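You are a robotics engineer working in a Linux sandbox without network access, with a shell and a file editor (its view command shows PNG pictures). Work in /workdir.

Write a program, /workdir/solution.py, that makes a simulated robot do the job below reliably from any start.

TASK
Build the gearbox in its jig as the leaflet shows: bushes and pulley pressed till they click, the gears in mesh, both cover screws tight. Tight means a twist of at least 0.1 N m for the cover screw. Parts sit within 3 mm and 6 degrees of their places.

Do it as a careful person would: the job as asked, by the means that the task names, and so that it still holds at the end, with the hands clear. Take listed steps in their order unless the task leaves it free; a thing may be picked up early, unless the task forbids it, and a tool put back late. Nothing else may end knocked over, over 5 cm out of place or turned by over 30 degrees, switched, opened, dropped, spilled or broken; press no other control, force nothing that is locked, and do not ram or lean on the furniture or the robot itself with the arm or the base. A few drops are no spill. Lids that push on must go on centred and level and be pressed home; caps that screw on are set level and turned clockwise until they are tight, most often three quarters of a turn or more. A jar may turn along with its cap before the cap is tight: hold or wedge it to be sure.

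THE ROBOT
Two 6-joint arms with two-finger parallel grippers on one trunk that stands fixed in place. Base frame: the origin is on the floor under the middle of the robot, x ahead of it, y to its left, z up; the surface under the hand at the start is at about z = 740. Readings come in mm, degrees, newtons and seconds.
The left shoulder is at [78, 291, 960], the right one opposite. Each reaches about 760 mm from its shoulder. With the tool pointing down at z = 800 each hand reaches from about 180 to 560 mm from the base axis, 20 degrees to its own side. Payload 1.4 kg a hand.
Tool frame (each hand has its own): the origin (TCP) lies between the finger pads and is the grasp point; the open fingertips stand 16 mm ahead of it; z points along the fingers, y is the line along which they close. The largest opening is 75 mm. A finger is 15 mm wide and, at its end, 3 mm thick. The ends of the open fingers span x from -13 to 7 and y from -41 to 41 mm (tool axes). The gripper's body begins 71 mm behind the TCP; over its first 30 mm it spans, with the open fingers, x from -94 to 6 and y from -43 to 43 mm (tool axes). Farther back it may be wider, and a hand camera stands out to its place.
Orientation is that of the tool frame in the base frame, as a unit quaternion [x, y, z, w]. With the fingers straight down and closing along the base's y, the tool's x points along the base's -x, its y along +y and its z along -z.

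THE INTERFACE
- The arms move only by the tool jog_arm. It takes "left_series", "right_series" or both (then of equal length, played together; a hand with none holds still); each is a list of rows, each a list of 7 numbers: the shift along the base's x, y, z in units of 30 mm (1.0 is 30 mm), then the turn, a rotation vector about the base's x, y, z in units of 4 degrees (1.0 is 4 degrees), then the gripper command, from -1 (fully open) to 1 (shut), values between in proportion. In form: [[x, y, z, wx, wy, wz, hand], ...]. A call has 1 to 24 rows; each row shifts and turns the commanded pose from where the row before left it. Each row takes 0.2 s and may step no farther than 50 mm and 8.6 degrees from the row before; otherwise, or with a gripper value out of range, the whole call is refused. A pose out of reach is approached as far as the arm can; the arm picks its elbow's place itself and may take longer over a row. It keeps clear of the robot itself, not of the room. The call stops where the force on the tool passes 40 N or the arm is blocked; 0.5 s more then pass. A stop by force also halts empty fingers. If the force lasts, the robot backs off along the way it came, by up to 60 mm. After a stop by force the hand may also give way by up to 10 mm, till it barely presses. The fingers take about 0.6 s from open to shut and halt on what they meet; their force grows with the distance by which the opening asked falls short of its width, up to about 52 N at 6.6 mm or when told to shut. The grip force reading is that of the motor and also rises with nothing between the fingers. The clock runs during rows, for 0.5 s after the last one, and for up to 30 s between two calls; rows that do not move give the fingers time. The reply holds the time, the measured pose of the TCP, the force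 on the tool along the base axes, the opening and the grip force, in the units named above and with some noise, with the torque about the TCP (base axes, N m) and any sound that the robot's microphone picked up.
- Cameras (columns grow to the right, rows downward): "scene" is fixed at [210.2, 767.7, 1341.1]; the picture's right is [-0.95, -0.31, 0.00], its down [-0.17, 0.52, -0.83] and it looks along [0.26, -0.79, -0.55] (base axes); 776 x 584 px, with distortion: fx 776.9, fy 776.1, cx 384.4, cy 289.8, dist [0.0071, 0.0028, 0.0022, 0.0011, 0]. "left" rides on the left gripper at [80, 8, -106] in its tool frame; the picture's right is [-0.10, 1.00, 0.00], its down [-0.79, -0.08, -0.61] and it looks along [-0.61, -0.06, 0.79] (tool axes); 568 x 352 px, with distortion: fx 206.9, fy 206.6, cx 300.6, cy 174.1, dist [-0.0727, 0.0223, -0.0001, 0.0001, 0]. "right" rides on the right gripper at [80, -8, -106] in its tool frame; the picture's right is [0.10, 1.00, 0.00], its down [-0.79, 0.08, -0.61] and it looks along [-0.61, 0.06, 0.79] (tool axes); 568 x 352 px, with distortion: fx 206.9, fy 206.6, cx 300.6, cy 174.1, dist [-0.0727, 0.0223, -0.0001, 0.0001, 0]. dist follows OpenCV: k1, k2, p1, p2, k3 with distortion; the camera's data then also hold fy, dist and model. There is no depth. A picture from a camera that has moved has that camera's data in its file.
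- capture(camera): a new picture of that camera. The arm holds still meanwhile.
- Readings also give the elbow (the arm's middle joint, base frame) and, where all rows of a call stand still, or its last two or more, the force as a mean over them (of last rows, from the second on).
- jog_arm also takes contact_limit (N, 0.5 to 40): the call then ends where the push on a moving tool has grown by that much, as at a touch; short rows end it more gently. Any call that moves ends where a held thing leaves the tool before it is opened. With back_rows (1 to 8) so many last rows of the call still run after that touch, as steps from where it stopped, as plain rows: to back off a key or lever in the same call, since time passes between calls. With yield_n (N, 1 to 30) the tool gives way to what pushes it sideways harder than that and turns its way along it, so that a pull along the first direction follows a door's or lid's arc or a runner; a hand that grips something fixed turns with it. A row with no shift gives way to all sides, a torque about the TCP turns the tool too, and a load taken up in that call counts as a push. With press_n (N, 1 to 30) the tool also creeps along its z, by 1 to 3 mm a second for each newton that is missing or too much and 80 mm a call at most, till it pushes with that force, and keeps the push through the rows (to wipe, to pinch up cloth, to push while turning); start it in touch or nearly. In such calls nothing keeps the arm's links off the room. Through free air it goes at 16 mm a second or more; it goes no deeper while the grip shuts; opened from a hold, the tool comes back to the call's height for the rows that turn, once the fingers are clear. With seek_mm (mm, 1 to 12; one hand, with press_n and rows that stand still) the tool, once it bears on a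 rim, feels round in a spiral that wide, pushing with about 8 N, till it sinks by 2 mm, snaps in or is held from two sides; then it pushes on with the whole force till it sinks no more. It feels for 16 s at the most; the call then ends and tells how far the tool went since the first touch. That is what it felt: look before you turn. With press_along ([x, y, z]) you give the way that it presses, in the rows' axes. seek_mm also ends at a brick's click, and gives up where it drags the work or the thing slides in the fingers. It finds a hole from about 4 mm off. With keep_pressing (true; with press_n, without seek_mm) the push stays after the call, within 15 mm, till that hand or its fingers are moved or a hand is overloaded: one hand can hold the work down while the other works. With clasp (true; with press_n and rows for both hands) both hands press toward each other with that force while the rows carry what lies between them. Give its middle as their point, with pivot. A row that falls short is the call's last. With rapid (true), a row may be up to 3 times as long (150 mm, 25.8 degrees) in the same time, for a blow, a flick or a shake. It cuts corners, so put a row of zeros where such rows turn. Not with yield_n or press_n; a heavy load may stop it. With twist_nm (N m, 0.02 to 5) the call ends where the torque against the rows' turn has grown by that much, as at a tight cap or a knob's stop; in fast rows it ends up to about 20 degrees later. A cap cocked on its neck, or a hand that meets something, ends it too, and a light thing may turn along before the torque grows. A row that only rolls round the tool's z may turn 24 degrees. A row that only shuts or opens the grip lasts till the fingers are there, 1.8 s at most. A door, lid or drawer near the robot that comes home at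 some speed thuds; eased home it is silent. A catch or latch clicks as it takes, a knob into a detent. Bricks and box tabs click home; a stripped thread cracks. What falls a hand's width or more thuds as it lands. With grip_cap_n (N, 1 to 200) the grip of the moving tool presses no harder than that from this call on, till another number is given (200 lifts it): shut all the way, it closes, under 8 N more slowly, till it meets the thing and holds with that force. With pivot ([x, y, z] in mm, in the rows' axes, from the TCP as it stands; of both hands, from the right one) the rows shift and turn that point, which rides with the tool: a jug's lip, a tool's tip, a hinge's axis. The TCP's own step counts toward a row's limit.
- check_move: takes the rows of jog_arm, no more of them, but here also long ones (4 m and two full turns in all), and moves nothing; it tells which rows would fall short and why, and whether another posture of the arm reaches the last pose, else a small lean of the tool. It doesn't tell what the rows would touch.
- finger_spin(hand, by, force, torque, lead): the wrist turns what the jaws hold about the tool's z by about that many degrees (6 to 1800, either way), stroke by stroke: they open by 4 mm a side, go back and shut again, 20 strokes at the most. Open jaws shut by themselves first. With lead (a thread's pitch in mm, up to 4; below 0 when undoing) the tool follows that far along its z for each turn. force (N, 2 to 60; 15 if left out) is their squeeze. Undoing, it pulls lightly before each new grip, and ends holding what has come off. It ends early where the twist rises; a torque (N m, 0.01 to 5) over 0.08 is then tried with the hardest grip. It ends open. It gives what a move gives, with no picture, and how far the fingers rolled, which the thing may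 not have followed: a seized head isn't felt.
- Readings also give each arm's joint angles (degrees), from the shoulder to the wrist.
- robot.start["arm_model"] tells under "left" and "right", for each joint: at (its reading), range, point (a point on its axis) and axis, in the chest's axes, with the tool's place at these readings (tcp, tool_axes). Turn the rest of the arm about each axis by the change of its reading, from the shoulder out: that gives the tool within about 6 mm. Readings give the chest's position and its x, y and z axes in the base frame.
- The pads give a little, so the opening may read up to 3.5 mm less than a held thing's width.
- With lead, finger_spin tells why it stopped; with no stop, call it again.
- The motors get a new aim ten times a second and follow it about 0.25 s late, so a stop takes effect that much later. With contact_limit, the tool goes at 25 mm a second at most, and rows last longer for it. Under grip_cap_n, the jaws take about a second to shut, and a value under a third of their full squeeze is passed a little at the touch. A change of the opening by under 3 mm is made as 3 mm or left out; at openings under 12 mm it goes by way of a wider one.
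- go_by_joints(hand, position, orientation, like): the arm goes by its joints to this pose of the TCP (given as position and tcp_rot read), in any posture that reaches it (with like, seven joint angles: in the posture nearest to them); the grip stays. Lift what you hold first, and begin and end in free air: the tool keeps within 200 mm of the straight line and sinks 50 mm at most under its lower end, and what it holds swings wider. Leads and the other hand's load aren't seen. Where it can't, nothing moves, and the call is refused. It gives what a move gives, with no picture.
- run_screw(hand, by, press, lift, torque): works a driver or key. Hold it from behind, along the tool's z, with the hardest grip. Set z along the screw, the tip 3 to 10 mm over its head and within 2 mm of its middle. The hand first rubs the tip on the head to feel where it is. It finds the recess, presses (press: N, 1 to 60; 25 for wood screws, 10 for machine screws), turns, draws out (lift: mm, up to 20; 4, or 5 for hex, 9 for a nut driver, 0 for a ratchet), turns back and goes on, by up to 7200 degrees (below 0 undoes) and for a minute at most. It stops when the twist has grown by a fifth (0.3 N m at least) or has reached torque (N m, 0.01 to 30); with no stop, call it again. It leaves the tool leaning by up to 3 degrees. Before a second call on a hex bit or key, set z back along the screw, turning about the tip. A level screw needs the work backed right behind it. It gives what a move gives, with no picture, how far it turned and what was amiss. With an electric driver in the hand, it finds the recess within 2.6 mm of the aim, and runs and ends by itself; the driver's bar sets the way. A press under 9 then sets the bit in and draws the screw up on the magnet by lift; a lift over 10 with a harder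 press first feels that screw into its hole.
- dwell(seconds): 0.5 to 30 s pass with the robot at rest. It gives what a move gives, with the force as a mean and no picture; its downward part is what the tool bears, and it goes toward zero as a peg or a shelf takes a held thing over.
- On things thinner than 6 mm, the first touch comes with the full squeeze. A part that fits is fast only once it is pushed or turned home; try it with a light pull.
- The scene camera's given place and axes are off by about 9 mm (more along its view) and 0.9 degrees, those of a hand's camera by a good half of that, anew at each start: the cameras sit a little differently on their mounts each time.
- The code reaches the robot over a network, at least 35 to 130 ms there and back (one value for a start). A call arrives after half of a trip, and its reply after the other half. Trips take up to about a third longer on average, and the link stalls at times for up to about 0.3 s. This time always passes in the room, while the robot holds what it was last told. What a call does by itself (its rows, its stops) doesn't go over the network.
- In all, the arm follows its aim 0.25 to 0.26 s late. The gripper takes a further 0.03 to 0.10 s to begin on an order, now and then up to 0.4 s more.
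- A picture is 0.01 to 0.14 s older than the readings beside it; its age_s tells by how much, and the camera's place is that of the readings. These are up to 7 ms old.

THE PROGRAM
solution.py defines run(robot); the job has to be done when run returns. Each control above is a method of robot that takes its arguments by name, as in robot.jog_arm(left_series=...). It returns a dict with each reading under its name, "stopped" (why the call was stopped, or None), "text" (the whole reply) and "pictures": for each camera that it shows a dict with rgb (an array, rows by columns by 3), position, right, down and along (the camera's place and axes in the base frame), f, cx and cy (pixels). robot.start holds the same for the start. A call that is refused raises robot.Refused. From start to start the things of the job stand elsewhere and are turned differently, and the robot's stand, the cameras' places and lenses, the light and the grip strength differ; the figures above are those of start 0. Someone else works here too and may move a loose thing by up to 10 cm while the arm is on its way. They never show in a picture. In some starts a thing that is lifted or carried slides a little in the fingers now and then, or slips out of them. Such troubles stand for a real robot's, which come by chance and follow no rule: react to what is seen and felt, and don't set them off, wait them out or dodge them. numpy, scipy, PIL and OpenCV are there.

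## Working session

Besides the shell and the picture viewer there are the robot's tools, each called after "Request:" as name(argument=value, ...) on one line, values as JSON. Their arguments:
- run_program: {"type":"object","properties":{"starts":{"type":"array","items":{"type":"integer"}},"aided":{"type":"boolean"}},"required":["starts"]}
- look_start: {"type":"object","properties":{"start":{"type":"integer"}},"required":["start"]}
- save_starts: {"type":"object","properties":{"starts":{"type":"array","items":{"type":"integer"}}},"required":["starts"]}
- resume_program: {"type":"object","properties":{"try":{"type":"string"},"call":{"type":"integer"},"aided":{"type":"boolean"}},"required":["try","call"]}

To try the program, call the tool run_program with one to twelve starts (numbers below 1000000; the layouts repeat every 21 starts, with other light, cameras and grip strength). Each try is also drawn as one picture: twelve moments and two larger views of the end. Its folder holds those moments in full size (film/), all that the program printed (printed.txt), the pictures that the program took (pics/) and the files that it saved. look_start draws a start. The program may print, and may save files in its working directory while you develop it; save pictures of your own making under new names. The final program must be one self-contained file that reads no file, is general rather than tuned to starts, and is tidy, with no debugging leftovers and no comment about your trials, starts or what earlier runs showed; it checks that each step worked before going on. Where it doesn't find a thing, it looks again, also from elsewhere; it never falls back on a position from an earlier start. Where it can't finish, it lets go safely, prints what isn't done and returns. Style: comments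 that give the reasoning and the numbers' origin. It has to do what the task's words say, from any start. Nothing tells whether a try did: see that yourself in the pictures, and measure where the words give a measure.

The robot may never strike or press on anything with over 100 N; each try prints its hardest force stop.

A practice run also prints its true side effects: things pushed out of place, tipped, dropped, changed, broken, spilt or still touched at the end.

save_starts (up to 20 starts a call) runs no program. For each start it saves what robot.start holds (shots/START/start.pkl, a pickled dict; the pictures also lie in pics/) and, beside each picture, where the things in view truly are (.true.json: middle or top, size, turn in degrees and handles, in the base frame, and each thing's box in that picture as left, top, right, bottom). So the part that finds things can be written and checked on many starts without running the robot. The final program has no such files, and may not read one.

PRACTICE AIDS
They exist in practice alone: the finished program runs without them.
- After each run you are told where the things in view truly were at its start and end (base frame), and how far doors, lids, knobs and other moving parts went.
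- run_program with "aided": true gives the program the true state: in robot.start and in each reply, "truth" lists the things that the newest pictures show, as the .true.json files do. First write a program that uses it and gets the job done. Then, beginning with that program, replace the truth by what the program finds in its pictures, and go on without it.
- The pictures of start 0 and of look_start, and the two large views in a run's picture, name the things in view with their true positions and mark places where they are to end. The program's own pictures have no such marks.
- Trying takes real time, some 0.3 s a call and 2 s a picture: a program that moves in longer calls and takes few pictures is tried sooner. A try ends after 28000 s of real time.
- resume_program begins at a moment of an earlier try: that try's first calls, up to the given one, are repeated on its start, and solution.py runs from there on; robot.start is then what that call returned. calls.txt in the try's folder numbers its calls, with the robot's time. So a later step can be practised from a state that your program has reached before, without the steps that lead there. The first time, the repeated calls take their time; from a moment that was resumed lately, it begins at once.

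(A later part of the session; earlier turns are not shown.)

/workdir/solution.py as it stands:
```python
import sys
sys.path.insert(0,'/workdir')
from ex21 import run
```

```bash
cd /workdir && cat src/i_survey.py && cat sv2.py
```

```text
from h_cell import *
# ---------------------------------------------------------------- finding the jig and the parts

# The loose parts in the order in which they are sought, the plainest first: how many there are, their
# materials, the height at which they show best, and their least width and their area at that height.
KIT = {"case": (1, [BLACK], 13, 30, 8500), "cover": (1, [GLASS], 11, 30, 8500), "blue gear": (1, [BLUE], 4, 22, 1740),
       "cream gear": (1, [CREAM], 4, 22, 1740), "pulley": (1, [RED], 7, 15, 800), "spacer": (1, [RED], 4.5, 4, 150),
       "pinion": (1, [BRASS], 5, 9, 330), "bush": (3, [BRASS], 7, 4, 160), "screw": (2, [STEEL, WHITE], 3.5, 3, 180)}
OUR_SIDE = np.array([(-233, -312), (175, 311)])     # from the jig: just inside the bench's edges, the leaflet and the other kit
MATCH = 0.45                                        # a part's outline matches by 0.6 to 0.9 where it lies, and under 0.3 elsewhere


def least_match(part):
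    """The share of a part's outline that must match. A lying part mirrors the bench, and so shows less of it."""
    return MATCH - 0.12 * (lean(part.T) > 45)


class Survey(Cell):
    """Finds the jig, calibrates the arms on it, and finds the parts."""

    def glimpses(self):
        """Pictures that may show the jig, each with the doubt of its camera's pose."""
        scene_doubt, hand_doubt = spread_of(shift=(12, 12, 12), turns=(1, 1, 1)), spread_of(shift=(25, 25, 10), turns=(3, 3, 3))
        yield View(self.robot.start["pictures"]["scene"]), scene_doubt
        for side, y in (("left", 110), ("right", -110)):
            self.make_room(self.arms[side])
            self.travel(self.arms[side], pose((380, y, 1030), tool_axes(0, 25)))
            yield self.picture(side), hand_doubt
            yield self.picture("scene"), scene_doubt

    def find_jig(self):
        for view, spread in self.glimpses():
            found = fixtures(Chart((300, -400), (800, 400)).plate(view))
            landmarks = [found[name] for name in ("jig", "rack", "holder")]
            swing_view(view, landmarks, list(found.values()), 1.4)
            matched, expected = fit_view(view, landmarks, lambda: list(found.values()), view.given, spread, 7)[2:]
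            self.tell("jig", found["jig"].at, matched, expected)
            if matched > max(150, 0.5 * expected):
                self.fixtures, self.landmarks = found, landmarks
                self.parts = [Part(name, pose(self.jig + at)) for name, (at, _) in RACK.items()]
                self.keep_off = [Thing("parts", [box(*OUR_SIDE.T, (0, 27), UNKNOWN)], pose(self.jig))]
                return
        raise Failed("the jig is not to be seen")

    def calibrate(self, arm):
        """Look at the jig in unlike postures till the arm's errors are known. Gives the views."""
        self.make_room(arm)
        outward, views, fingers = 1 if arm.side == "left" else -1, [], 0
        # Each: how far to the arm's side of the jig to aim, from how far, the hand's pitch and its yaw from the arm's plane.
        postures = ((0, 320, 10, 0), (40, 250, -10, 0), (60, 220, 25, -50), (0, 200, 25, 50), (20, 190, 0, -100),
                    (0, 180, 40, 0), (-40, 190, -20, 40), (0, 170, 10, 0))
        for number, (aside, distance, pitch, yaw) in enumerate(postures * 2):
            if len(views) >= 7 and number >= len(postures) and fingers >= 2:
                return views
            target, space = self.jig + (-20, aside * outward, 10), self.space(arm, 75)
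            for farther, flatter in itertools.product((0, 30, 60), range(0, 41, 8)):
                R = tool_axes(heading(target - BASES[arm.side]) + yaw * outward, pitch + flatter)
                T = pose(target - R @ (camera_mount(arm.side)[:3, 3] + (distance + farther) * unit(np.array([-0.25, 0, 1]))), R)
                opening = (75, 0)[number % 2]
                if arm.calibration.joints_for(T)[1] > 3 and space.room(T) > (25, 25, 18, 13)[min(len(views), 3)] \
                        and space.route(T) is not None:
                    self.travel(arm, T, opening)
                    view = self.look(arm)
                    views += [view] * (view.matched > 0)
                    fingers += self.sight_fingers(arm, view)
                    break
        if len(views) < 5 or not fingers:
            raise Failed(f"the {arm.side} camera does not make out the jig and its own fingers")
        return views

    def fit_outline(self, part, sightings, doubt=0.0, known=None, sag=0.0):
        """Match a part on the bench to its outline in some views, searching `doubt` mm around first.
        It is expected at the pose `known`, and the cameras' height may be off by `sag` mm.
        Gives the share of the outline that matches."""
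        if doubt:
            seek_thing(part, sightings, disc(doubt), np.arange(-3, 4) * 50 / part.reach if part.oblong else (0,))
        spread = spread_of(shift=(1.4, 1.4, sag), turns=(sag / 4, sag / 4, 3 * part.oblong), lever=part.at - part.centre)
        return fit_thing(part, sightings, spread, known)

    def find_leaflet(self, views):
        """The leaflet stands close behind the parts, so the hands have to know where."""
        standing = self.landmarks + self.parts
        chart = Chart(self.jig[:2] + (70, -310), self.jig[:2] + (230, 300))
        x, y, yaw = chart.foot_of_sheet({view: view.open_to(standing + view.hands) for view in views}, 420)
        self.tell("leaflet", x - self.jig[0], y - self.jig[1], yaw)
        self.fixtures["leaflet"] = Thing("leaflet", [sheet(-1, -215, 215)], upright(x, y, TABLE, yaw))

    def trials(self, name, patch, floor):
        """The poses in which a part could make this patch on a chart."""
        middle = patch.mean(0)
        yaw = heading(np.linalg.eigh(np.cov(patch.T))[1][:, 1])
        if name == "screw":
            # Of a screw whose head overhangs the bench's edge, the chart shows only the shank.
            return [lying(name, *middle, way, along) for way in (yaw, yaw + 180) for along in (19, 9)]
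        poses = [upright(*middle, floor, yaw)]
        if floor > TABLE:
            poses.append(upright(*middle, floor - 5))       # in one of the case's holes, but not yet pressed
        if name == "bush" and (self.missing or floor > TABLE):
            poses += [lying(name, *middle, way, 7.5, floor) for way in range(0, 360, 30)]
        return poses

    def search(self, name, chart, masks, floor=TABLE):
        """The parts of this kind that the views show on a chart, each after the share that matches, the best first."""
        materials, height, thinnest, area = KIT[name][1:]
        found = []
        patches = [patch for patch in chart.patches(chart.shares(masks, floor - TABLE + height, materials), thinnest)
                   if 0.35 < len(patch) * chart.STEP ** 2 / area < 3]
        for patch in patches[:12]:
            middle = np.r_[patch.mean(0), floor + height]
            pixels = {view: view.project(middle)[0] for view in masks}
            views = [view for view, pixel in pixels.items() if view.shows(pixel, 8) and masks[view][int(pixel[1]), int(pixel[0])]]
            views = sorted(views, key=lambda view: norm(view.eye - middle) / view.focal[0])[:3]
            parts = [Part(name, T) for T in self.trials(name, patch, floor)]
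            shares = [self.fit_outline(part, [(view, self.things + view.hands + [part]) for view in views], 9 if part.reach > 40 else 4)
                      for part in parts]
            self.tell("candidate", name, middle, round(len(patch) * chart.STEP ** 2 / area, 2), len(views), np.array(shares))
            found.append((max(shares), parts[np.argmax(shares)]))
        return sorted([pair for pair in found if pair[0] > least_match(pair[1])], key=lambda pair: -pair[0])

    def masks_for(self, views):
        """For each view, the pixels that show neither a hand nor anything that is known to stand on the bench."""
        standing = [thing for name, thing in self.fixtures.items() if name != "bench"]
        masks = {view: view.open_to(standing + view.hands) for view in views}
        for part, view in itertools.product(self.parts, views):
            view.cover_up(masks[view], part)
        return masks

    def look_closer(self, part, low, high):
        """The part as a close look shows it between two corners, or None if it is not there."""
        view, middle = self.peer(part.centre, 140, 75), part.centre[:2]
        found = view and self.search(part.name, Chart(np.maximum(middle - 35, low), np.minimum(middle + 35, high)), self.masks_for([view]))
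        self.tell("closer", part.name, part.centre, [(round(share, 2), self.truth(seen)) for share, seen in found or ()])
        return found[0][1] if found else None

    def find_in(self, views, wanted, low, high):
        """Add the parts named in `wanted` that the views show between two corners. Gives the names still wanted."""
        masks, chart, wanted = self.masks_for(views), Chart(low, high), list(wanted)
        for name in [name for name in KIT if name in wanted]:
            for share, part in self.search(name, chart, masks):
                if name not in wanted or any(gap_to(part.centre[None], other)[0] < 2 for other in self.parts):
                    continue
                # From afar, a blurred edge between brown and green looks as grey as a screw.
                if name == "screw" and share < MATCH + 0.15:
                    part = self.look_closer(part, low, high)
                if part:
                    wanted.remove(name)
                    self.parts.append(part)
                    for view in views:
                        view.cover_up(masks[view], part)
        return wanted

    def sweep(self, distance, aside):
        """Views that together cover our side of the bench, each turned `aside` from the arm's plane."""
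        views = []
        for side, spots in (("left", ((-150, 60), (-150, 220), (50, 220), (100, 60))),
                            ("right", ((-150, -90), (-110, -250), (70, -230), (100, -70)))):
            for spot in spots:
                target = self.jig + (*spot, 0)
                views.append(self.peer(target, distance, 65, heading(target - BASES[side]) + aside, self.arms[side]))
        return [view for view in views if view]

    def find_parts(self, wanted, views=None):
        """Look over the bench, again and from elsewhere if need be, till all the wanted parts are found."""
        for distance, aside in ((230, 0), (180, 45), (180, -45), (160, 0)):
            wanted, views = self.find_in(views or self.sweep(distance, aside), wanted, *(self.jig[:2] + OUR_SIDE)), None
            if not wanted:
                return
        raise Failed("not to be found: " + ", ".join(wanted))

    def survey(self):
        self.find_jig()
        views = self.calibrate(self.arms["right"]) + self.calibrate(self.arms["left"])
        for view in views:
            view.T = self.arms[view.side].calibration.expect(view.joints, view.play)[0]
        views += self.sweep(230, 0)
        self.find_leaflet(views)
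        self.find_parts([name for name, (count, *_) in KIT.items() for _ in range(count)], views)
        self.keep_off = []
from sv import *
for run in [r for r in RUNS if int(r.split('start')[1])%21==16]+['041_start203']:
    c,vs,true=load(run);c.parts+=[p for p in true if p.name!='screw'];ts=[p for p in true if p.name=='screw'];del c.fixtures['leaflet']
    for sh,p in c.search('screw',Chart(*(c.jig[:2]+OUR_SIDE)),c.masks_for(vs)):
        print(run,round(sh,2),(p.centre-c.jig).round(),round(heading(p.T[:3,2])),'d %.1f'%min(norm((p.centre-t.centre)[:2]) for t in ts))
```

```bash
cd /workdir && cp solution.py stub_ex21.py && cp final_040.py solution.py && python3 -c "import ast;ast.parse(open('solution.py').read());print('ok')" && cat sv.py sv1.py ex21.py && ls runs/041_start203 && grep -ril "minutes left" runs/04* 2>/dev/null | head
```

```text
ok
"""offline first-survey data for logged runs"""
from sh import *
from devlib import layout
import os
JIG={0:(540,40),12:(540,40),15:(540,40),1:(590,-10),2:(590,-10),20:(590,-10),3:(540,90),4:(490,90),5:(490,-10),6:(490,40),19:(490,40),7:(590,-60),16:(590,-60),18:(590,-60),8:(490,-60),17:(490,-60),9:(540,-10),11:(540,-10),10:(590,-110),13:(540,-60),14:(540,-110)}
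RUNS=sorted(d.split('/')[-2] for d in glob.glob('/workdir/runs/0[34][0-9]_*/log.pkl') if int(d.split('/')[-2][:3]) in (31,32,33,35,37,38,39,41))
def load(run):
    K=looks(run);n=next((i for i,k in enumerate(K) if len(k['parts'])>4),len(K));K=K[:min(n,24)]
    L=int(run.split('start')[1])%21
    c=Survey.__new__(Survey);c.fixtures=fixtures(K[0]['jig'][:2]);c.parts=[Part(n,pose(c.jig+at)) for n,(at,_) in RACK.items()];c.keep_off=[];c.missing=[];c.landmarks=[]
    off=c.jig-[*JIG[L],740]
    true=[p for p in layout(L)[1] if p.name not in RACK]
    for p in true: p.T=shifted(p.T,off)
    return c,[mk(k) for k in K],true
from sv import *
def fill(part,views,materials):
    pts=apply(part.T,np.outer(np.arange(3,32,2.),UP));out=[]
    for v in views:
        px=v.project(pts);ok=v.shows(px,2);u,w=np.rint(px[ok]).astype(int).T
        out.append(v.likely[w,u][:,materials].max(1).mean()/255 if ok.any() else np.nan)
    return np.nanmean(out) if out else 0
R=[]
for run in RUNS[int(sys.argv[1])::2]:
    try: c,vs,true=load(run)
    except Exception as e: print(run,e);continue
    c.parts+=[p for p in true if p.name!='screw'];ts=[p for p in true if p.name=='screw']
    standing=[t for n,t in c.fixtures.items() if n not in('bench','leaflet')]
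    masks={v:v.open_to(standing+v.hands) for v in vs};chart=Chart(*(c.jig[:2]+OUR_SIDE))
    for p in c.parts:
        for v in vs: v.cover_up(masks[v],p)
    del c.fixtures['leaflet']
    materials,height,thinnest,area=KIT['screw'][1:]
    for patch in [p for p in chart.patches(chart.shares(masks,height,materials),thinnest) if .35<len(p)*2.25/area<3][:12]:
        middle=np.r_[patch.mean(0),TABLE+height]
        px={v:v.project(middle)[0] for v in masks}
        views=sorted([v for v,p in px.items() if v.shows(p,8) and masks[v][int(p[1]),int(p[0])]],key=lambda v:norm(v.eye-middle))[:3]
        parts=[Part('screw',T) for T in c.trials('screw',patch,TABLE)]
        sh=[c.fit_outline(p,[(v,c.things+v.hands+[p]) for v in views],4) for p in parts]
        b=parts[np.argmax(sh)];d=min(norm((b.centre-t.centre)[:2]) for t in ts)
        print(run,'TRUE ' if d<15 else 'false',(middle-c.jig)[:2].round(),'area %.2f n%d share %.2f/%.2f fill %.2f d %.1f dist %.0f'%(len(patch)*2.25/area,len(views),max(sh),min(sh),fill(b,views,materials),d,min([norm(v.eye-middle) for v in views],default=0)),flush=True)
import sys; sys.path.insert(0,'/workdir')
from dev_run import *
class Done(Exception): pass
class Ex(Dev):
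    def tell(s,*a):
        if a[0]=='candidate': log(*a)
        else: super().tell(*a)
    def rake(s,part):
        log('RAKE?',part.name,part.T,s.truth(part))
        pickle.dump(dict(jig=s.jig,parts=[(p.name,p.T) for p in s.parts],leaf=s.fixtures['leaflet'].T,cal={k:a.calibration.values for k,a in s.arms.items()}),open('state.pkl','wb'))
        raise Done
    def do(s,step): raise Done
def run(robot):
    sp=Spy(robot);sp.cap=400
    j=Ex(sp)
    try: j.build()
    except Done: pass
    except Exception: log(traceback.format_exc());print('EXC')
    log('END calls',j.robot.n,'pics',j.robot.pics,'t',j.robot.t)
calls.txt
film
film.png
log.pkl
log.txt
pics
printed.txt
solution.py
state.pkl
```

```bash
cd /workdir && cat src/k_hands.py
```

```text
from j_plan import *
# ---------------------------------------------------------------- taking, holding and putting down

# Where to try a part that misses its hole, in mm outward along the camera's view and across it. The chamfers
# catch it from a millimetre off. The camera judges distance worst, and a part that bears down slides outward.
SEARCH = np.array([(-0.4, 0), (-1.6, 0), (0.8, 0), (-2.8, 0), (-0.6, 1.2), (-0.6, -1.2), (2.1, 0), (-4, 0), (-2.2, 1.2),
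                   (-2.2, -1.2), (1, 1.3), (1, -1.3), (3.5, 0), (-5.3, 0), (-0.6, 2.4), (-0.6, -2.4)])


class Hands(Survey):
    """Takes parts and brings them to where they are wanted."""

    def locate(self, part, view, known, doubt=0.0):
        """Refine where a part lies, from a new view; with a `doubt` in mm, search that far first. A view at
        a flat angle says little about the distance, which then stays near that of the pose `known`."""
        sighting, before = [(view, self.scene(view))], part.T
        if len(Edges(view, [part], sighting[0][1], 1.5)) < 0.35 * len(Edges(view, [part], [self.fixtures["bench"], part], 1.5)):
            self.tell("hidden", part.name)
            return
        share, seen = self.fit_outline(part, sighting, doubt, known, 0.5 if view.matched else 0.9), part.T
        self.tell("locate", part.name, round(share, 2), step_between(before, part.T), view.matched)
        if doubt and lean(seen) > 45:
            # From afar the head of a lying part is easily taken for its foot.
            part.T = upright(*part.centre, 180) @ shifted(seen, -part.centre)
            if self.fit_outline(part, sighting, doubt) > max(share + 0.05, MATCH):
                raise Failed(f"the {part.name} lies the other way round")
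        there = share > least_match(part)
        part.T = seen if there else before
        if not there:
            raise Lost(part, "is no longer where it was")

    def take(self, part, stop):
        arm = stop.arm
        self.make_room(arm)
        part.T = stop.part_T
        target = lambda height=0.0: shifted(part.T @ stop.grip.approach, height * UP)
        # The camera looks 34 degrees flatter than the fingers point: under 20 degrees, a look from above comes first.
        sight = unit(stop.T[:3, :3] @ ((0, 0, 12) - arm.calibration.mount[:3, 3]))
        if part.name not in RACK and (stop.hidden or sight[2] > -0.33):
            view = self.peer(part.centre, 150, 70, arm=arm)
            if view:
                self.locate(part, view, part.T, 6)
        known = part.T
        self.travel(arm, target(stop.rise), stop.opening)
        for height in (7, 0):
            view = self.look(arm)
            if part.name not in RACK:
                self.locate(part, view, known, 6 if height else 0)
            arm.line(target(height), 40 if height else 12, learn=0.5)
        arm.settle(target(), 1.2, 0.8)
        # A nearly stretched arm sticks and overshoots.
        arm.settle(target(), 2.5, 2, 5)
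        self.look(arm)
        self.tell("at grasp", step_between(arm.T, target()))
        if norm(arm.at - target()[:3, 3]) > 3.5:
            raise Failed(f"the hand does not get to the {part.name}")
        arm.jog([], 0, rest=7)
        self.tell("opening", arm.opening, stop.grip.width)
        if not -3.5 < arm.opening - stop.grip.width < 1.5:
            raise Lost(part, "is not between the fingers")
        nominal = inverse(stop.grip.T)
        stood = target() @ nominal
        arm.held, arm.held_at = part, nominal
        self.look(arm)
        # The pads centre the part and square it to them; in their plane it stays as it stood.
        arm.carry(part, nudged(nominal, step_between(nominal, inverse(arm.T) @ stood) * [1, 0, 1, 0, 1, 0]))
        arm.line(shifted(arm.T, stop.rise * UP), 30, learn=0.5)
        self.check_hold(arm)

    def check_hold(self, arm):
        """See how the held part sits in the fingers; it may have slid down between the pads."""
        part, arm.held_at = arm.held, arm.taken_at
        if arm.opening < 2.5:
            raise arm.loss()
        view = self.look(arm)
        sighting = [(view, self.scene(view))]
        if part.name in RACK:
            # A shaft that slides along itself changes its outline only at the ends.
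            ends = [level_edges_match(part, *sighting[0], arm.T @ arm.taken_at, -slide) for slide in range(-1, 15)]
            if max(ends) > max(0.5, max(ends[:3]) + 0.2):
                self.tell("SLID", np.argmax(ends) - 1, max(ends), max(ends[:3]))
                arm.has_slid(np.argmax(ends) - 1)
            arm.place(arm.T)
        fit = lambda: fit_thing(part, sighting, spread_of(arm.T, (0.6, 0.3, 0.6), (0.3, 0.7, 0.3), part.at - apply(arm.T, (0, 0, 10))))
        share = fit()
        arm.held_at = inverse(arm.T) @ part.T
        self.tell("in hand", part.name, round(share, 2), step_between(arm.taken_at, arm.held_at), arm.opening, self.truth(part))
        if share < 0.5:
            part.T = arm.T @ arm.taken_at
            seek_thing(part, sighting, np.outer(np.arange(0, 9, 0.6), -UP), range(-16, 17, 2), arm.T[:3, 1])
            other = fit()
            self.tell("slid?", round(other, 2), step_between(arm.taken_at, inverse(arm.T) @ part.T))
            if other > max(0.6, share + 0.25):
                arm.carry(part, inverse(arm.T) @ part.T)
        arm.place(arm.T)

    def hold_over(self, place):
        self.travel(place.arm, shifted(place.part_T @ inverse(place.arm.held_at), place.rise * UP))
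        self.check_hold(place.arm)

    def carry(self, part, pick, place):
        """Take a part at one stop and hold it above the other."""
        self.tell("=====", part.name, self.describe(pick), "->", self.describe(place))
        part.attempts.append((pick.arm, pick.T))
        self.take(part, pick)
        self.hold_over(place)

    def hover(self, arm, goal, height, within=0.5):
        """Hold the part `height` above the pose `goal`, by sight."""
        self.lower(arm, goal, height, 30, learn=0.5)
        self.check_hold(arm)
        arm.settle(shifted(goal @ inverse(arm.held_at), height * UP), within)
        self.tell("hover", step_between(arm.held.T, shifted(goal, height * UP)))

    def lower(self, arm, goal, height, speed=12, **options):
        """Send the held part straight to `height` above `goal`; gives the height that it got to."""
        arm.line(shifted(goal @ inverse(arm.held_at), height * UP), speed, **options)
        return arm.held.at[2] - goal[2, 3]

    def thread(self, arm, goal, mouth, force, tries=None):
        """Start the held part into its hole, or onto its shaft, which it meets `mouth` mm above `goal`.

        The arm is too soft to slide a part about, so it sets it down, bears on it to let the chamfers
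        guide it, and lifts it to try again a little aside. Gives the goal as it was found."""
        across = unit(arm.T[:3, 1] * (1, 1, 0))
        outward = np.cross(across, UP)
        outward *= np.sign(outward @ (arm.at - BASES[arm.side]))
        for number, aside in enumerate(SEARCH[:tries] @ [outward, across]):
            aim = shifted(goal, aside)
            if number % 4 == 0:
                self.hover(arm, aim, mouth + 3)
            else:
                self.lower(arm, aim, mouth + 3, learn=0.2)
                arm.settle(shifted(aim @ inverse(arm.held_at), (mouth + 2.5) * UP), 0.6, 1.2, 2)
            height = self.lower(arm, aim, mouth - 4.5, 10)
            self.tell("try", number, aside[:2], arm.held.at - goal[:3, 3])
            if height > mouth + 4.5:
                # It meets the rim that early only if it has slid down between the pads.
                self.tell("SLID by touch", height - mouth)
                arm.has_slid(height - mouth)
                height = mouth
            for _ in range(2):
                if height > mouth - 3.2:
                    arm.push(force / 2, arm.held_at[:3, 3], 2)
                    height = arm.held.at[2] - goal[2, 3]
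                    self.tell("  pushed", arm.held.at - goal[:3, 3], arm.force)
            if height < mouth - 3.2:
                return shifted(goal, (arm.held.at - goal[:3, 3]) * [0.5, 0.5, 0])
            self.lower(arm, aim, mouth + 3, 20)
        raise Failed(f"the {arm.held.name} would not go in")

    def let_go(self, arm, at, rise):
        """Open a little, leaving the part at the pose `at`, and go straight up."""
        arm.held.T = at
        arm.carry(None)
        arm.jog([], arm.opening + 8, rest=5)
        arm.line(shifted(arm.T, rise * UP), 30, learn=0.3)

    def set_down(self, place):
        """Leave the held part on the bench, or a shaft in the rack."""
        arm, part = place.arm, place.arm.held
        if part.name in RACK:
            self.thread(arm, place.part_T, RACK[part.name][1], 4)
        else:
            self.hover(arm, place.part_T, 4, 1.0)
        self.lower(arm, place.part_T, -1.5)
        self.let_go(arm, place.part_T, place.rise)

    def put_aside(self, arm):
        """Free a hand of the part that it holds."""
        part, grip = arm.held, Grip(inverse(arm.held_at), arm.opening, 0)
        planner, part.lift = Planner(self, part), Part(part.name, part.T).lift
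        for rest in [pose(self.jig + RACK[part.name][0])] if part.name in RACK else planner.rests():
            place = cheapest(planner.stops(arm, grip, rest, part.lift))
            if place and place.room > 5:
                self.tell("===== aside", part.name, self.describe(place))
                self.hold_over(place)
                return self.set_down(place)
        raise Failed(f"there is no place to put the {part.name} down")

    def free_hands(self):
        """After a mishap: put down what is held, and let go of anything that was being grasped."""
        for arm in self.arms.values():
            if arm.held:
                self.put_aside(arm)
            elif arm.grip == 1 and arm.opening > 2:
                arm.set_opening(arm.opening + 8)
            if arm.at[2] < TABLE + 130:
                self.look(arm)
                self.back_out(arm)

    def rake(self, part):
        """Drag a part that no hand can take into the open, with the driver's tip in its bore, and put the driver back."""
        driver = next((other for other in self.parts if other.name == "driver"), None)
        view = part.name not in RACK and self.peer(part.centre, 150, 70)
        if view:
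            self.locate(part, view, part.T, 6)
        if not driver or part.name in RACK or part.name == "screw" or part.fallen:
            raise Failed(f"no hand can take the {part.name}")
        pick, place, drag = Planner(self, part).raking(driver, part.at)
        arm = pick.arm
        self.tell("===== rake", part.name, drag)
        self.carry(driver, pick, place)
        self.locate(part, self.look(arm), part.T, 6)
        hook = pose(part.at, place.part_T[:3, :3])
        self.hover(arm, hook, part.high[2] + 4, 1.0)
        # The tip slides on the bench: from any higher it would topple a bush.
        height = self.lower(arm, hook, -2)
        self.lower(arm, shifted(hook, drag), min(height, 3) - 2, 15)
        self.tell("hooked", height, arm.held.at - hook[:3, 3] - drag)
        part.T = shifted(part.T, drag)
        self.lower(arm, arm.held.T, place.rise, 25)
        self.put_aside(arm)
        driver.attempts.clear()

    def bring(self, part, goal, rise):
        """Carry a part to `rise` mm above `goal`, by way of a rest if need be. Gives the stop there."""
        for _ in range(5):
            # A bush that has fallen over is first stood up on the bench.
            aim = next(Planner(self, Part(part.name, goal)).rests(), goal) if part.fallen else goal
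            pick, place, final = Planner(self, part).first_leg(aim, rise)
            if not pick:
                self.rake(part)
                continue
            self.carry(part, pick, place)
            if final and aim is goal:
                return place
            self.set_down(place)
            part.attempts.pop()
        raise Failed(f"the {part.name} gets no nearer to its place")

    def press_home(self, arm, part, opening):
        """Press on a part's top with the fingertips till the snap is heard. The kit's push fits take up to 25 N
        and begin to hold a millimetre above their seats."""
        R = arm.T[:3, :3]
        corner = min(((4, 0, 13), (-3.8, 0, 13)), key=lambda corner: R[2] @ corner)
        on_top = pose(part.at + (part.high[2] + 1 + 3) * UP - R @ corner, R)
        for forces in ((24, 32), (30, 36), (36, 36)):
            arm.line(shifted(on_top, 7 * UP), 30, learn=0.3)
            if "snap" in arm.heard:
                break
            arm.set_opening(opening)
            self.look(arm)
            arm.settle(shifted(on_top, 4 * UP), 0.8, 1.5)
            arm.line(shifted(on_top, -3 * UP), 12)
            self.tell("on top", step_between(on_top, arm.T), arm.force)
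            for force in forces:
                if "snap" not in arm.heard and norm((arm.at - on_top[:3, 3])[:2]) < 4.5:
                    arm.push(force, corner, 5, and_back=True)
                    self.tell("press", force, step_between(on_top, arm.T), arm.force, arm.heard)
        arm.line(shifted(on_top, 14 * UP), 30, learn=0.3)
        if "snap" not in arm.heard:
            # A bush that has missed its hole may now be anywhere in the case.
            raise Lost(part, "did not click") if part.name == "bush" else Failed(f"the {part.name} did not click")

    def find_again(self):
        """Look for the parts that are not where they were: near there first, then over the whole bench."""
        near = np.r_[self.missing[0].at[:2], TABLE]
        self.keep_off = [Thing("part", [box((-130, 130), (-130, 130), (0, 27), UNKNOWN)], pose(near))]
        views = [view for view in (self.peer(near, 240, 70), self.peer(near, 200, 50)) if view]
        # On its way a part may have pushed others aside.
        for other in [other for other in self.parts if other.at[2] < TABLE + 3 and norm(other.at - near) < 200]:
            seen, before = [(view, self.things + view.hands) for view in views], other.T
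            gone = sum(len(Edges(view, [other], scene, 1.5)) for view, scene in seen) > 40 and self.fit_outline(other, seen, 4) < 0.3
            other.T = before
            if gone:
                self.tell("  neighbour gone", other.name, self.truth(other))
                self.parts.remove(other)
                self.missing.append(other)
        known, (low, high) = len(self.parts), self.jig[:2] + OUR_SIDE
        try:
            wanted = self.find_in(views, [part.name for part in self.missing], np.maximum(near[:2] - 160, low), np.minimum(near[:2] + 160, high))
            if wanted:
                self.find_parts(wanted)
        finally:
            for part in self.parts[known:]:
                old = next(other for other in self.missing if other.name == part.name)
                self.missing.remove(old)
                # A grasp that has failed will fail again if the part has not moved.
                part.attempts = old.attempts if norm(part.centre - old.centre) < 15 else []
                self.tell("found again", part.name, near, self.truth(part))
        self.keep_off = []

    def find_in_rack(self, part):
        """A shaft, or the driver, that slips from the fingers as it is drawn out falls back into its hole."""
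        home = pose(self.jig + RACK[part.name][0])
        for aside in (0, 50, -50):
            part.T = home
            view = self.peer(part.centre, 170, 30, heading(home[:3, 3]) + aside)
            if view and fit_thing(part, [(view, self.scene(view))], spread_of(shift=(0.7, 0.7, 1), turns=(1, 1, 0))) > MATCH:
                part.T = home
                return True
        return False

    def find_in_case(self, part):
        """A bush that is lost over the case sits in its hole, or else stands or lies on the floor beside it."""
        inside, floor = np.array([26, 58]), self.jig[2] + 18
        if part.at[2] < TABLE + 10 or (np.abs(part.at - self.jig)[:2] > inside + 20).any():
            return False
        target, others = np.r_[part.at[:2], floor], [other for other in self.parts if other is not part and other.name != "case"]
        self.parts.remove(part)
        try:
            views = [view for view in (self.peer(target, 130, 85, bearing) for bearing in (0, 70, -70)) if view]
            masks = {view: view.open_to(others + view.hands) for view in views}
            found = views and self.search(part.name, Chart(self.jig[:2] - inside, self.jig[:2] + inside), masks, floor)
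        finally:
            self.parts.append(part)
        if found:
            part.T = found[0][1].T
            self.tell("found in case", part.at - self.jig, lean(part.T), self.truth(part))
        return bool(found)

    def find_near(self, part):
        """Look for a lost part where it may have come to rest above the bench."""
        return self.find_in_rack(part) if part.name in RACK else part.name == "bush" and self.find_in_case(part)

    def persist(self, work, *arguments):
        """Do some work, and try it again after putting right what went wrong."""
        trouble = None
        for _ in range(7):
            try:
                if trouble:
                    self.free_hands()
                if isinstance(trouble, Lost) and not self.find_near(trouble.part):
                    self.parts.remove(trouble.part)
                    self.missing.append(trouble.part)
                if self.missing:
                    self.find_again()
                return work(*arguments)
            except Failed as failure:
                trouble = failure
                self.tell("LOST" if isinstance(trouble, Lost) else "FAILED", trouble)
        raise trouble
```

```bash
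cd /workdir && cat src/l_job.py
```

```text
from k_hands import *
# ---------------------------------------------------------------- the job

class Step:
    """One part of the leaflet: its place (y from the jig's middle, foot above the bench) and how far above that it
    first meets its hole or shaft. A gear meets the teeth of its mate `mesh` mm above its place. Where the fingers
    can't follow a part right down, it is let go `drop` mm above its place."""

    def __init__(self, name, y, foot, mouth, mesh=0, teeth=0, drop=0):
        self.name, self.y, self.foot, self.mouth, self.mesh, self.teeth, self.drop = name, y, foot, mouth, mesh, teeth, drop
        self.rise = max(20, mouth - drop + (16 if name in RACK else 8))
        self.pressed = name in ("bush", "pulley")

    def goal(self, jig, height=0.0):
        return upright(*(jig + (0, self.y, self.foot + height)), 90)


# The leaflet's order, with the kit's measures.
LEAFLET = [Step("case", 0, 10, 7), Step("bush", 31.5, 12, 6), Step("bush", 0, 12, 6), Step("bush", -31.5, 12, 6),
           Step("stepped shaft", 31.5, 12, 14), Step("short shaft", 0, 12, 14), Step("black shaft", -31.5, 12, 14),
           Step("cream gear", 0, 26, 32), Step("pinion", 31.5, 26, 46, mesh=8, teeth=12), Step("spacer", -31.5, 26, 52, drop=8),
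           Step("blue gear", -31.5, 35, 43, mesh=17, teeth=30), Step("cover", 0, 36, 23),
           Step("screw", 65, 29, 30, drop=17), Step("screw", -65, 29, 30, drop=17), Step("pulley", 31.5, 60, 12)]
COVER_TOP = TABLE + 59
THREAD = 6.2            # mm that a screw's head stands proud before it is turned; the pitch is 1 mm
# N m to feel for in one stroke after another. The task asks for 0.1; a weak grip may slip before the first of these.
TWISTS = np.repeat((0.21, 0.18, 0.15, 0.135, 0.12), 3)


class Job(Hands):
    """Builds the gearbox."""

    def __init__(self, robot):
        super().__init__(robot)
        self.built = {}                     # the part that each finished step has put in

    def loose(self, name):
        return [part for part in self.parts if part.name == name and part not in self.built.values()]

    def fetch_early(self, step):
        """Bring forward the parts for a step that the growing gearbox would make hard to take."""
        earlier = LEAFLET[:LEAFLET.index(step)]
        then = [thing for thing in self.things if thing.name not in {other.name for other in earlier} - {step.name}]
        then += [Part(other.name, other.goal(self.jig)) for other in earlier]
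        for part in self.loose(step.name):
            later, failed, part.attempts = Planner(self, part, then), part.attempts, []
            cost_now, cost_later = Planner(self, part).cost_to_take(), later.cost_to_take()
            part.attempts = failed
            if cost_later == np.inf or cost_later > cost_now + 1.5:
                if cost_now == np.inf:
                    self.rake(part)
                pick, place = Planner(self, part).to_rest(step.goal(self.jig, step.drop), step.rise, later=later)
                self.tell("early", part.name, part.at, pick is not None)
                if pick:
                    self.carry(part, pick, place)
                    self.set_down(place)
                    part.attempts.clear()

    def mesh(self, arm, goal, step):
        """Lower a gear between the teeth of its mate, turning it where tooth meets tooth. Bearing on the mate
        may drag that along, so every other turn is made lifted. Gives the goal turned to suit."""
        self.lower(arm, goal, step.mesh + 2, 25)
        for number in range(14):
            # Steps of 0.38 of a tooth never come back to the same place.
            aim = goal @ upright(0, 0, 0, wrap(0.38 * number, 1) * 360 / step.teeth)
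            if arm.calibration.joints_for(aim @ inverse(arm.held_at))[1] < 0.5:
                continue
            if number % 2 == 0 < number:
                self.lower(arm, arm.held.T, 3)
                self.lower(arm, aim, step.mesh + 2)
            height = self.lower(arm, aim, step.mesh - 6)
            self.tell("mesh", number, round(height, 1), arm.force)
            if height < step.mesh - 3:
                return aim
        raise Failed(f"the {step.name} would not mesh")

    def slide_home(self, step, place):
        """Take the held part from above its place down to where it is let go."""
        arm = place.arm
        # A screw may have swivelled about its head, which its own hand's camera can't see: it is soon taken afresh.
        force, tries = (1.2, 5 if len(arm.held.attempts) < 2 else None) if step.name == "screw" else (4, None)
        goal = self.thread(arm, place.part_T, step.mouth - step.drop, force, tries)
        if step.teeth:
            goal = self.mesh(arm, goal, step)
        if step.drop or step.pressed:
            height = self.lower(arm, goal, 0, 20)
            self.tell("down", round(height, 1), arm.force)
            # A bush runs in freely to a millimetre above its seat. Much higher, it stands on the hole's chamfer.
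            if step.name == "bush" and height > 3:
                self.lower(arm, self.thread(arm, goal, step.mouth, force), 0, 20)
            return
        # A close fit binds now and then; a small twist frees it.
        for twist, depth in ((0, 3), (1, 3), (-1, 3), (2, 5), (-2, 5), (0, 7)):
            height = self.lower(arm, goal @ upright(0, 0, 0, twist), -depth, 12 if twist else 20)
            self.tell("down", twist, round(height, 1), arm.force)
            if height < 2:
                return
        # A shaft can't fall out of its bush, and may be home after all if it has slid in the fingers.
        if step.name not in RACK:
            raise Failed(f"the {step.name} sticks {height:.0f} mm above its place")

    def measure(self, part, view, expected):
        """How much of a part's outline a view shows near the pose `expected`, and how much higher it stands."""
        part.T = expected
        share = fit_thing(part, [(view, self.scene(view))], spread_of(shift=(0.4, 0.4, 3), turns=(1, 1, 0.3), lever=part.at - part.centre))
        self.tell("measure", part.name, round(share, 2), step_between(expected, part.T), self.truth(part))
        height, part.T = part.at[2] - expected[2, 3], expected
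        return share, height

    def find_stuck(self, part, sightings, expected, highest):
        """Look for a part up to `highest` mm above the pose `expected`. A screw may also stand in the cover beside its hole."""
        found = []
        for higher in np.arange(0, highest, 1.5):
            part.T = shifted(expected, higher * UP)
            seek_thing(part, sightings, disc(9 * (part.name == "screw")))
            found.append((fit_thing(part, sightings, spread_of(shift=(0.6, 0.6, 2), turns=(1, 1, 0.3), lever=part.at - part.centre)), part.at))
            self.tell("stuck?", higher, found[-1][0], part.at - expected[:3, 3])
        share, at = max(found, key=lambda pair: pair[0])
        part.T = pose(at, expected[:3, :3]) if share > MATCH else expected
        return share > MATCH

    def confirm(self, arm, part, expected, highest):
        """See that a part sits at the pose `expected`, if need be from elsewhere too. It may have stuck up to `highest` mm above."""
        sightings, outward = [], heading(expected[:3, 3] - BASES[arm.side])
        for aside in (None, 0, 50, -50):
            view = self.look(arm) if aside is None else self.peer(apply(expected, part.middle), 130, 45, outward + aside)
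            if view:
                share, height = self.measure(part, view, expected)
                if share > MATCH and abs(height) < 2:
                    return
                sightings.append((view, self.scene(view)))
        if not self.find_stuck(part, sightings, expected, highest):
            raise Lost(part, "is not in its place")
        if norm(part.at - expected[:3, 3]) > 2:
            raise Failed(f"the {part.name} stands {norm(part.at - expected[:3, 3]):.0f} mm off its place")
        part.T = expected

    def insert(self, step):
        """Put a part for this step in its place and see that it is there. Gives the part."""
        # Of like parts, one that is in the case already goes first, and one that has given trouble goes last.
        part = min(self.loose(step.name), key=lambda part: (part.at[2] < TABLE + 10) * (
            norm(part.at - step.goal(self.jig)[:3, 3]) + 150 * len(part.attempts)))
        place = self.bring(part, step.goal(self.jig, step.drop), step.rise)
        arm, part.lift = place.arm, step.rise + step.drop
        seat = shifted(place.part_T, (THREAD * (step.name == "screw") - step.drop) * UP)
        arm.heard.clear()
        try:
            self.slide_home(step, place)
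        except Lost:
            # Lost right over its place, it may well have fallen into it.
            arm.line(shifted(place.T, place.rise * UP), 30, learn=0.3)
            self.confirm(arm, part, seat, step.mouth)
        except Failed:
            self.lower(arm, place.part_T, place.rise, 20)
            raise
        else:
            self.let_go(arm, seat, 12 if step.pressed else place.rise)
            if not step.pressed:
                self.confirm(arm, part, seat, step.mouth)
        if step.pressed:
            # The pulley is pressed to both sides of its shaft.
            self.press_home(arm, part, 0 if step.name == "bush" else 12)
        return part

    def reach_for(self, screw, wide):
        """Bring the best hand over a screw's head. Gives its arm, a function for the tool's poses with the fingertips at
        some height over the cover, and the yaws of a stroke.

        No hand can stand upright over the jig, as the driver and the wrist's own roll would need, so the leaning hand
        swings about the screw. `wide` strokes need more lean; with less, more of the pads meets the flat head."""
        head, best = np.r_[screw.at[:2], COVER_TOP], (np.inf,)
        for arm, pitch in itertools.product(self.arms.values(), range(10, 56, 5)):
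            yaws = heading(head - BASES[arm.side]) + np.arange(90, -91, -7.5 if wide else -5)
            poses, space = np.array([tool_over(head + 3 * UP, yaw, pitch) for yaw in yaws]), Space(arm, 18, self.obstacles(screw))
            costs = [cost if cost < np.inf and space.room(T) > 2 else np.inf for cost, T in zip(strain(arm, poses, 20), poses)]
            for first, count in itertools.product(range(len(yaws)), range(5, 24, 2) if wide else [8]):
                if first + count <= len(yaws):
                    cost = max(costs[first:first + count]) + 48 / (count - 1) + ((pitch - (25 if wide else 5)) / 15) ** 2
                    best = min(best, (cost, arm, pitch, yaws[first:first + count]), key=lambda plan: plan[0])
        if best[0] == np.inf:
            raise Failed("no hand can turn the screw")
        _, arm, pitch, yaws = best
        self.tell("strokes", best[0], arm.side, pitch, yaws[[0, -1]])
        at = lambda height, yaw: tool_over(head + height * UP, yaw, pitch)
        self.make_room(arm)
        self.travel(arm, at(20, yaws[0]), 18)
        return arm, at, yaws

    def stroke(self, arm, poses, bearing, twist, slack=1.6):
        """Take a screw's head at the first of the tool's poses, or up to `slack` mm higher, the fingertips `bearing` on the
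        cover with some force. Turn it through the other poses, or till the `twist` is reached, which the robot
        reckons about the axis of the first row. Gives the turns made and how the stroke ended."""
        arm.settle(shifted(poses[0], 2 * UP), 1, 1.5, 3)
        arm.line(poses[0], 8)
        if bearing:
            arm.push(bearing, rows=2)
        miss, start, end = step_between(poses[0], arm.T), arm.T, "missed"
        if norm(miss[:2]) < 2.6 and miss[2] < slack:
            arm.jog([], 0, rest=4)
            if 8.4 < arm.opening < 11:
                reply = arm.follow([arm.calibration.joints_for(T)[0] for T in poses[1:]], bearing=bearing, twist_nm=float(twist))
                end = "slipped off" if arm.opening < 8.2 else "twist" if "torque" in (reply["stopped"] or "") else "free"
        turns = -step_between(start, arm.T)[5] / 360
        self.tell("stroke", miss[:3], arm.opening, arm.droop, round(turns * 360), end, twist)
        self.tell("grip", arm.reply.get(arm.side + "_grasp_force"))
        arm.set_opening(18)
        gone = np.argmin([norm(step_between(arm.T, T)[3:]) for T in poses])
        back = [shifted(poses[gone], 3.5 * UP)] + [shifted(T, 3.5 * UP) for T in poses[gone:0:-1]] + [shifted(poses[0], 2 * UP)]
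        arm.follow([arm.calibration.joints_for(T)[0] for T in back], learn=0.2)
        return turns, end

    def run_down(self, screw, seat):
        """Turn a screw in wide strokes till its head meets the cover."""
        proud, halts = screw.at[2] - seat[2, 3], 0
        screw.T = seat
        arm, at, yaws = self.reach_for(screw, wide=True)
        end = None
        for number in range(int(12 * 360 / (yaws[0] - yaws[-1]))):
            if number % 3 == 0 or end != "free":
                share, higher = self.measure(screw, self.look(arm), shifted(seat, max(proud, 0) * UP))
                # The count of turns is finer than the picture, unless the screw has not followed.
                if share > MATCH and abs(higher) > 2:
                    proud = np.clip(max(proud, 0) + higher, 0, THREAD)
            # The pads reach down past the head, and press the screw into its thread at first.
            height = max(proud - 2.5, 0.3)
            poses = [at(height, yaws[0])] + [at(height - (1 if proud > 5 else 0.3), yaw) for yaw in yaws[1:]]
            turns, end = self.stroke(arm, poses, 1.5 * (proud < 2), 0.15, max(proud + 1 - height, 1.6))
            proud, halts = proud - turns, halts + (end in ("twist", "slipped off"))
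            if proud < -2 or end in ("twist", "slipped off") and (proud < 1.2 or halts > 3):
                return arm.line(at(20, yaws[0]), 30, learn=0.3)
        raise Failed("the screw does not run down")

    def tighten(self, screw, seat):
        """Turn a seated screw in short strokes till it has twice withstood clearly more twist than is asked for. The pads
        slip on the head at 0.15 to 0.6 N m, far short of stripping the thread, so a stroke that slips does no harm."""
        screw.T = seat
        arm, at, yaws = self.reach_for(screw, wide=False)
        ends = []
        for twist in TWISTS:
            self.measure(screw, self.look(arm), seat)
            ends.append(self.stroke(arm, [at(0.3, yaws[0])] + [at(0, yaw) for yaw in yaws[1:]], 3, twist)[1])
            if ends.count("twist") == 2:
                arm.line(at(12, yaws[0]), 30, learn=0.3)
                return self.confirm(arm, screw, seat, THREAD + 3)
        raise Failed("the screw does not get tight")

    def do(self, step):
        """One step of the leaflet. A screw that is in its hole already is only tightened."""
        started = [part for part in self.loose(step.name) if step.name == "screw" and lean(part.T) < 45
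                   and (np.abs(part.at - step.goal(self.jig)[:3, 3]) < (3, 3, THREAD + 2)).all()]
        part = started[0] if started else self.insert(step)
        if step.name == "screw":
            self.run_down(part, step.goal(self.jig))
            self.tighten(part, step.goal(self.jig))
        if step.name == "case":
            self.landmarks.append(part)
        self.built[step] = part

    def leave(self):
        """Put down whatever is held and take the hands away."""
        for arm in self.arms.values():
            try:
                self.free_hands()
                self.park(arm)
            except Failed as trouble:
                print(f"While clearing away: {trouble}.")
                if arm.held:
                    arm.line(shifted(arm.T, (TABLE - arm.held.at[2]) * UP), 20, contact_limit=6)
                    self.let_go(arm, arm.held.T, 40)

    def build(self):
        try:
            self.survey()
            self.tell("found", *(f"\n  {part.name} {self.truth(part)}" for part in self.parts))
            for step in LEAFLET:
                if step.name not in RACK:
                    self.persist(self.fetch_early, step)
            for step in LEAFLET:
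                self.persist(self.do, step)
            print("The gearbox is built.")
        except (Failed, self.robot.Refused) as trouble:
            print(f"Gave up: {trouble}. Not done:", ", ".join(step.name for step in LEAFLET if step not in self.built))
        if self.fixtures:
            self.leave()


def run(robot):
    Job(robot).build()
```

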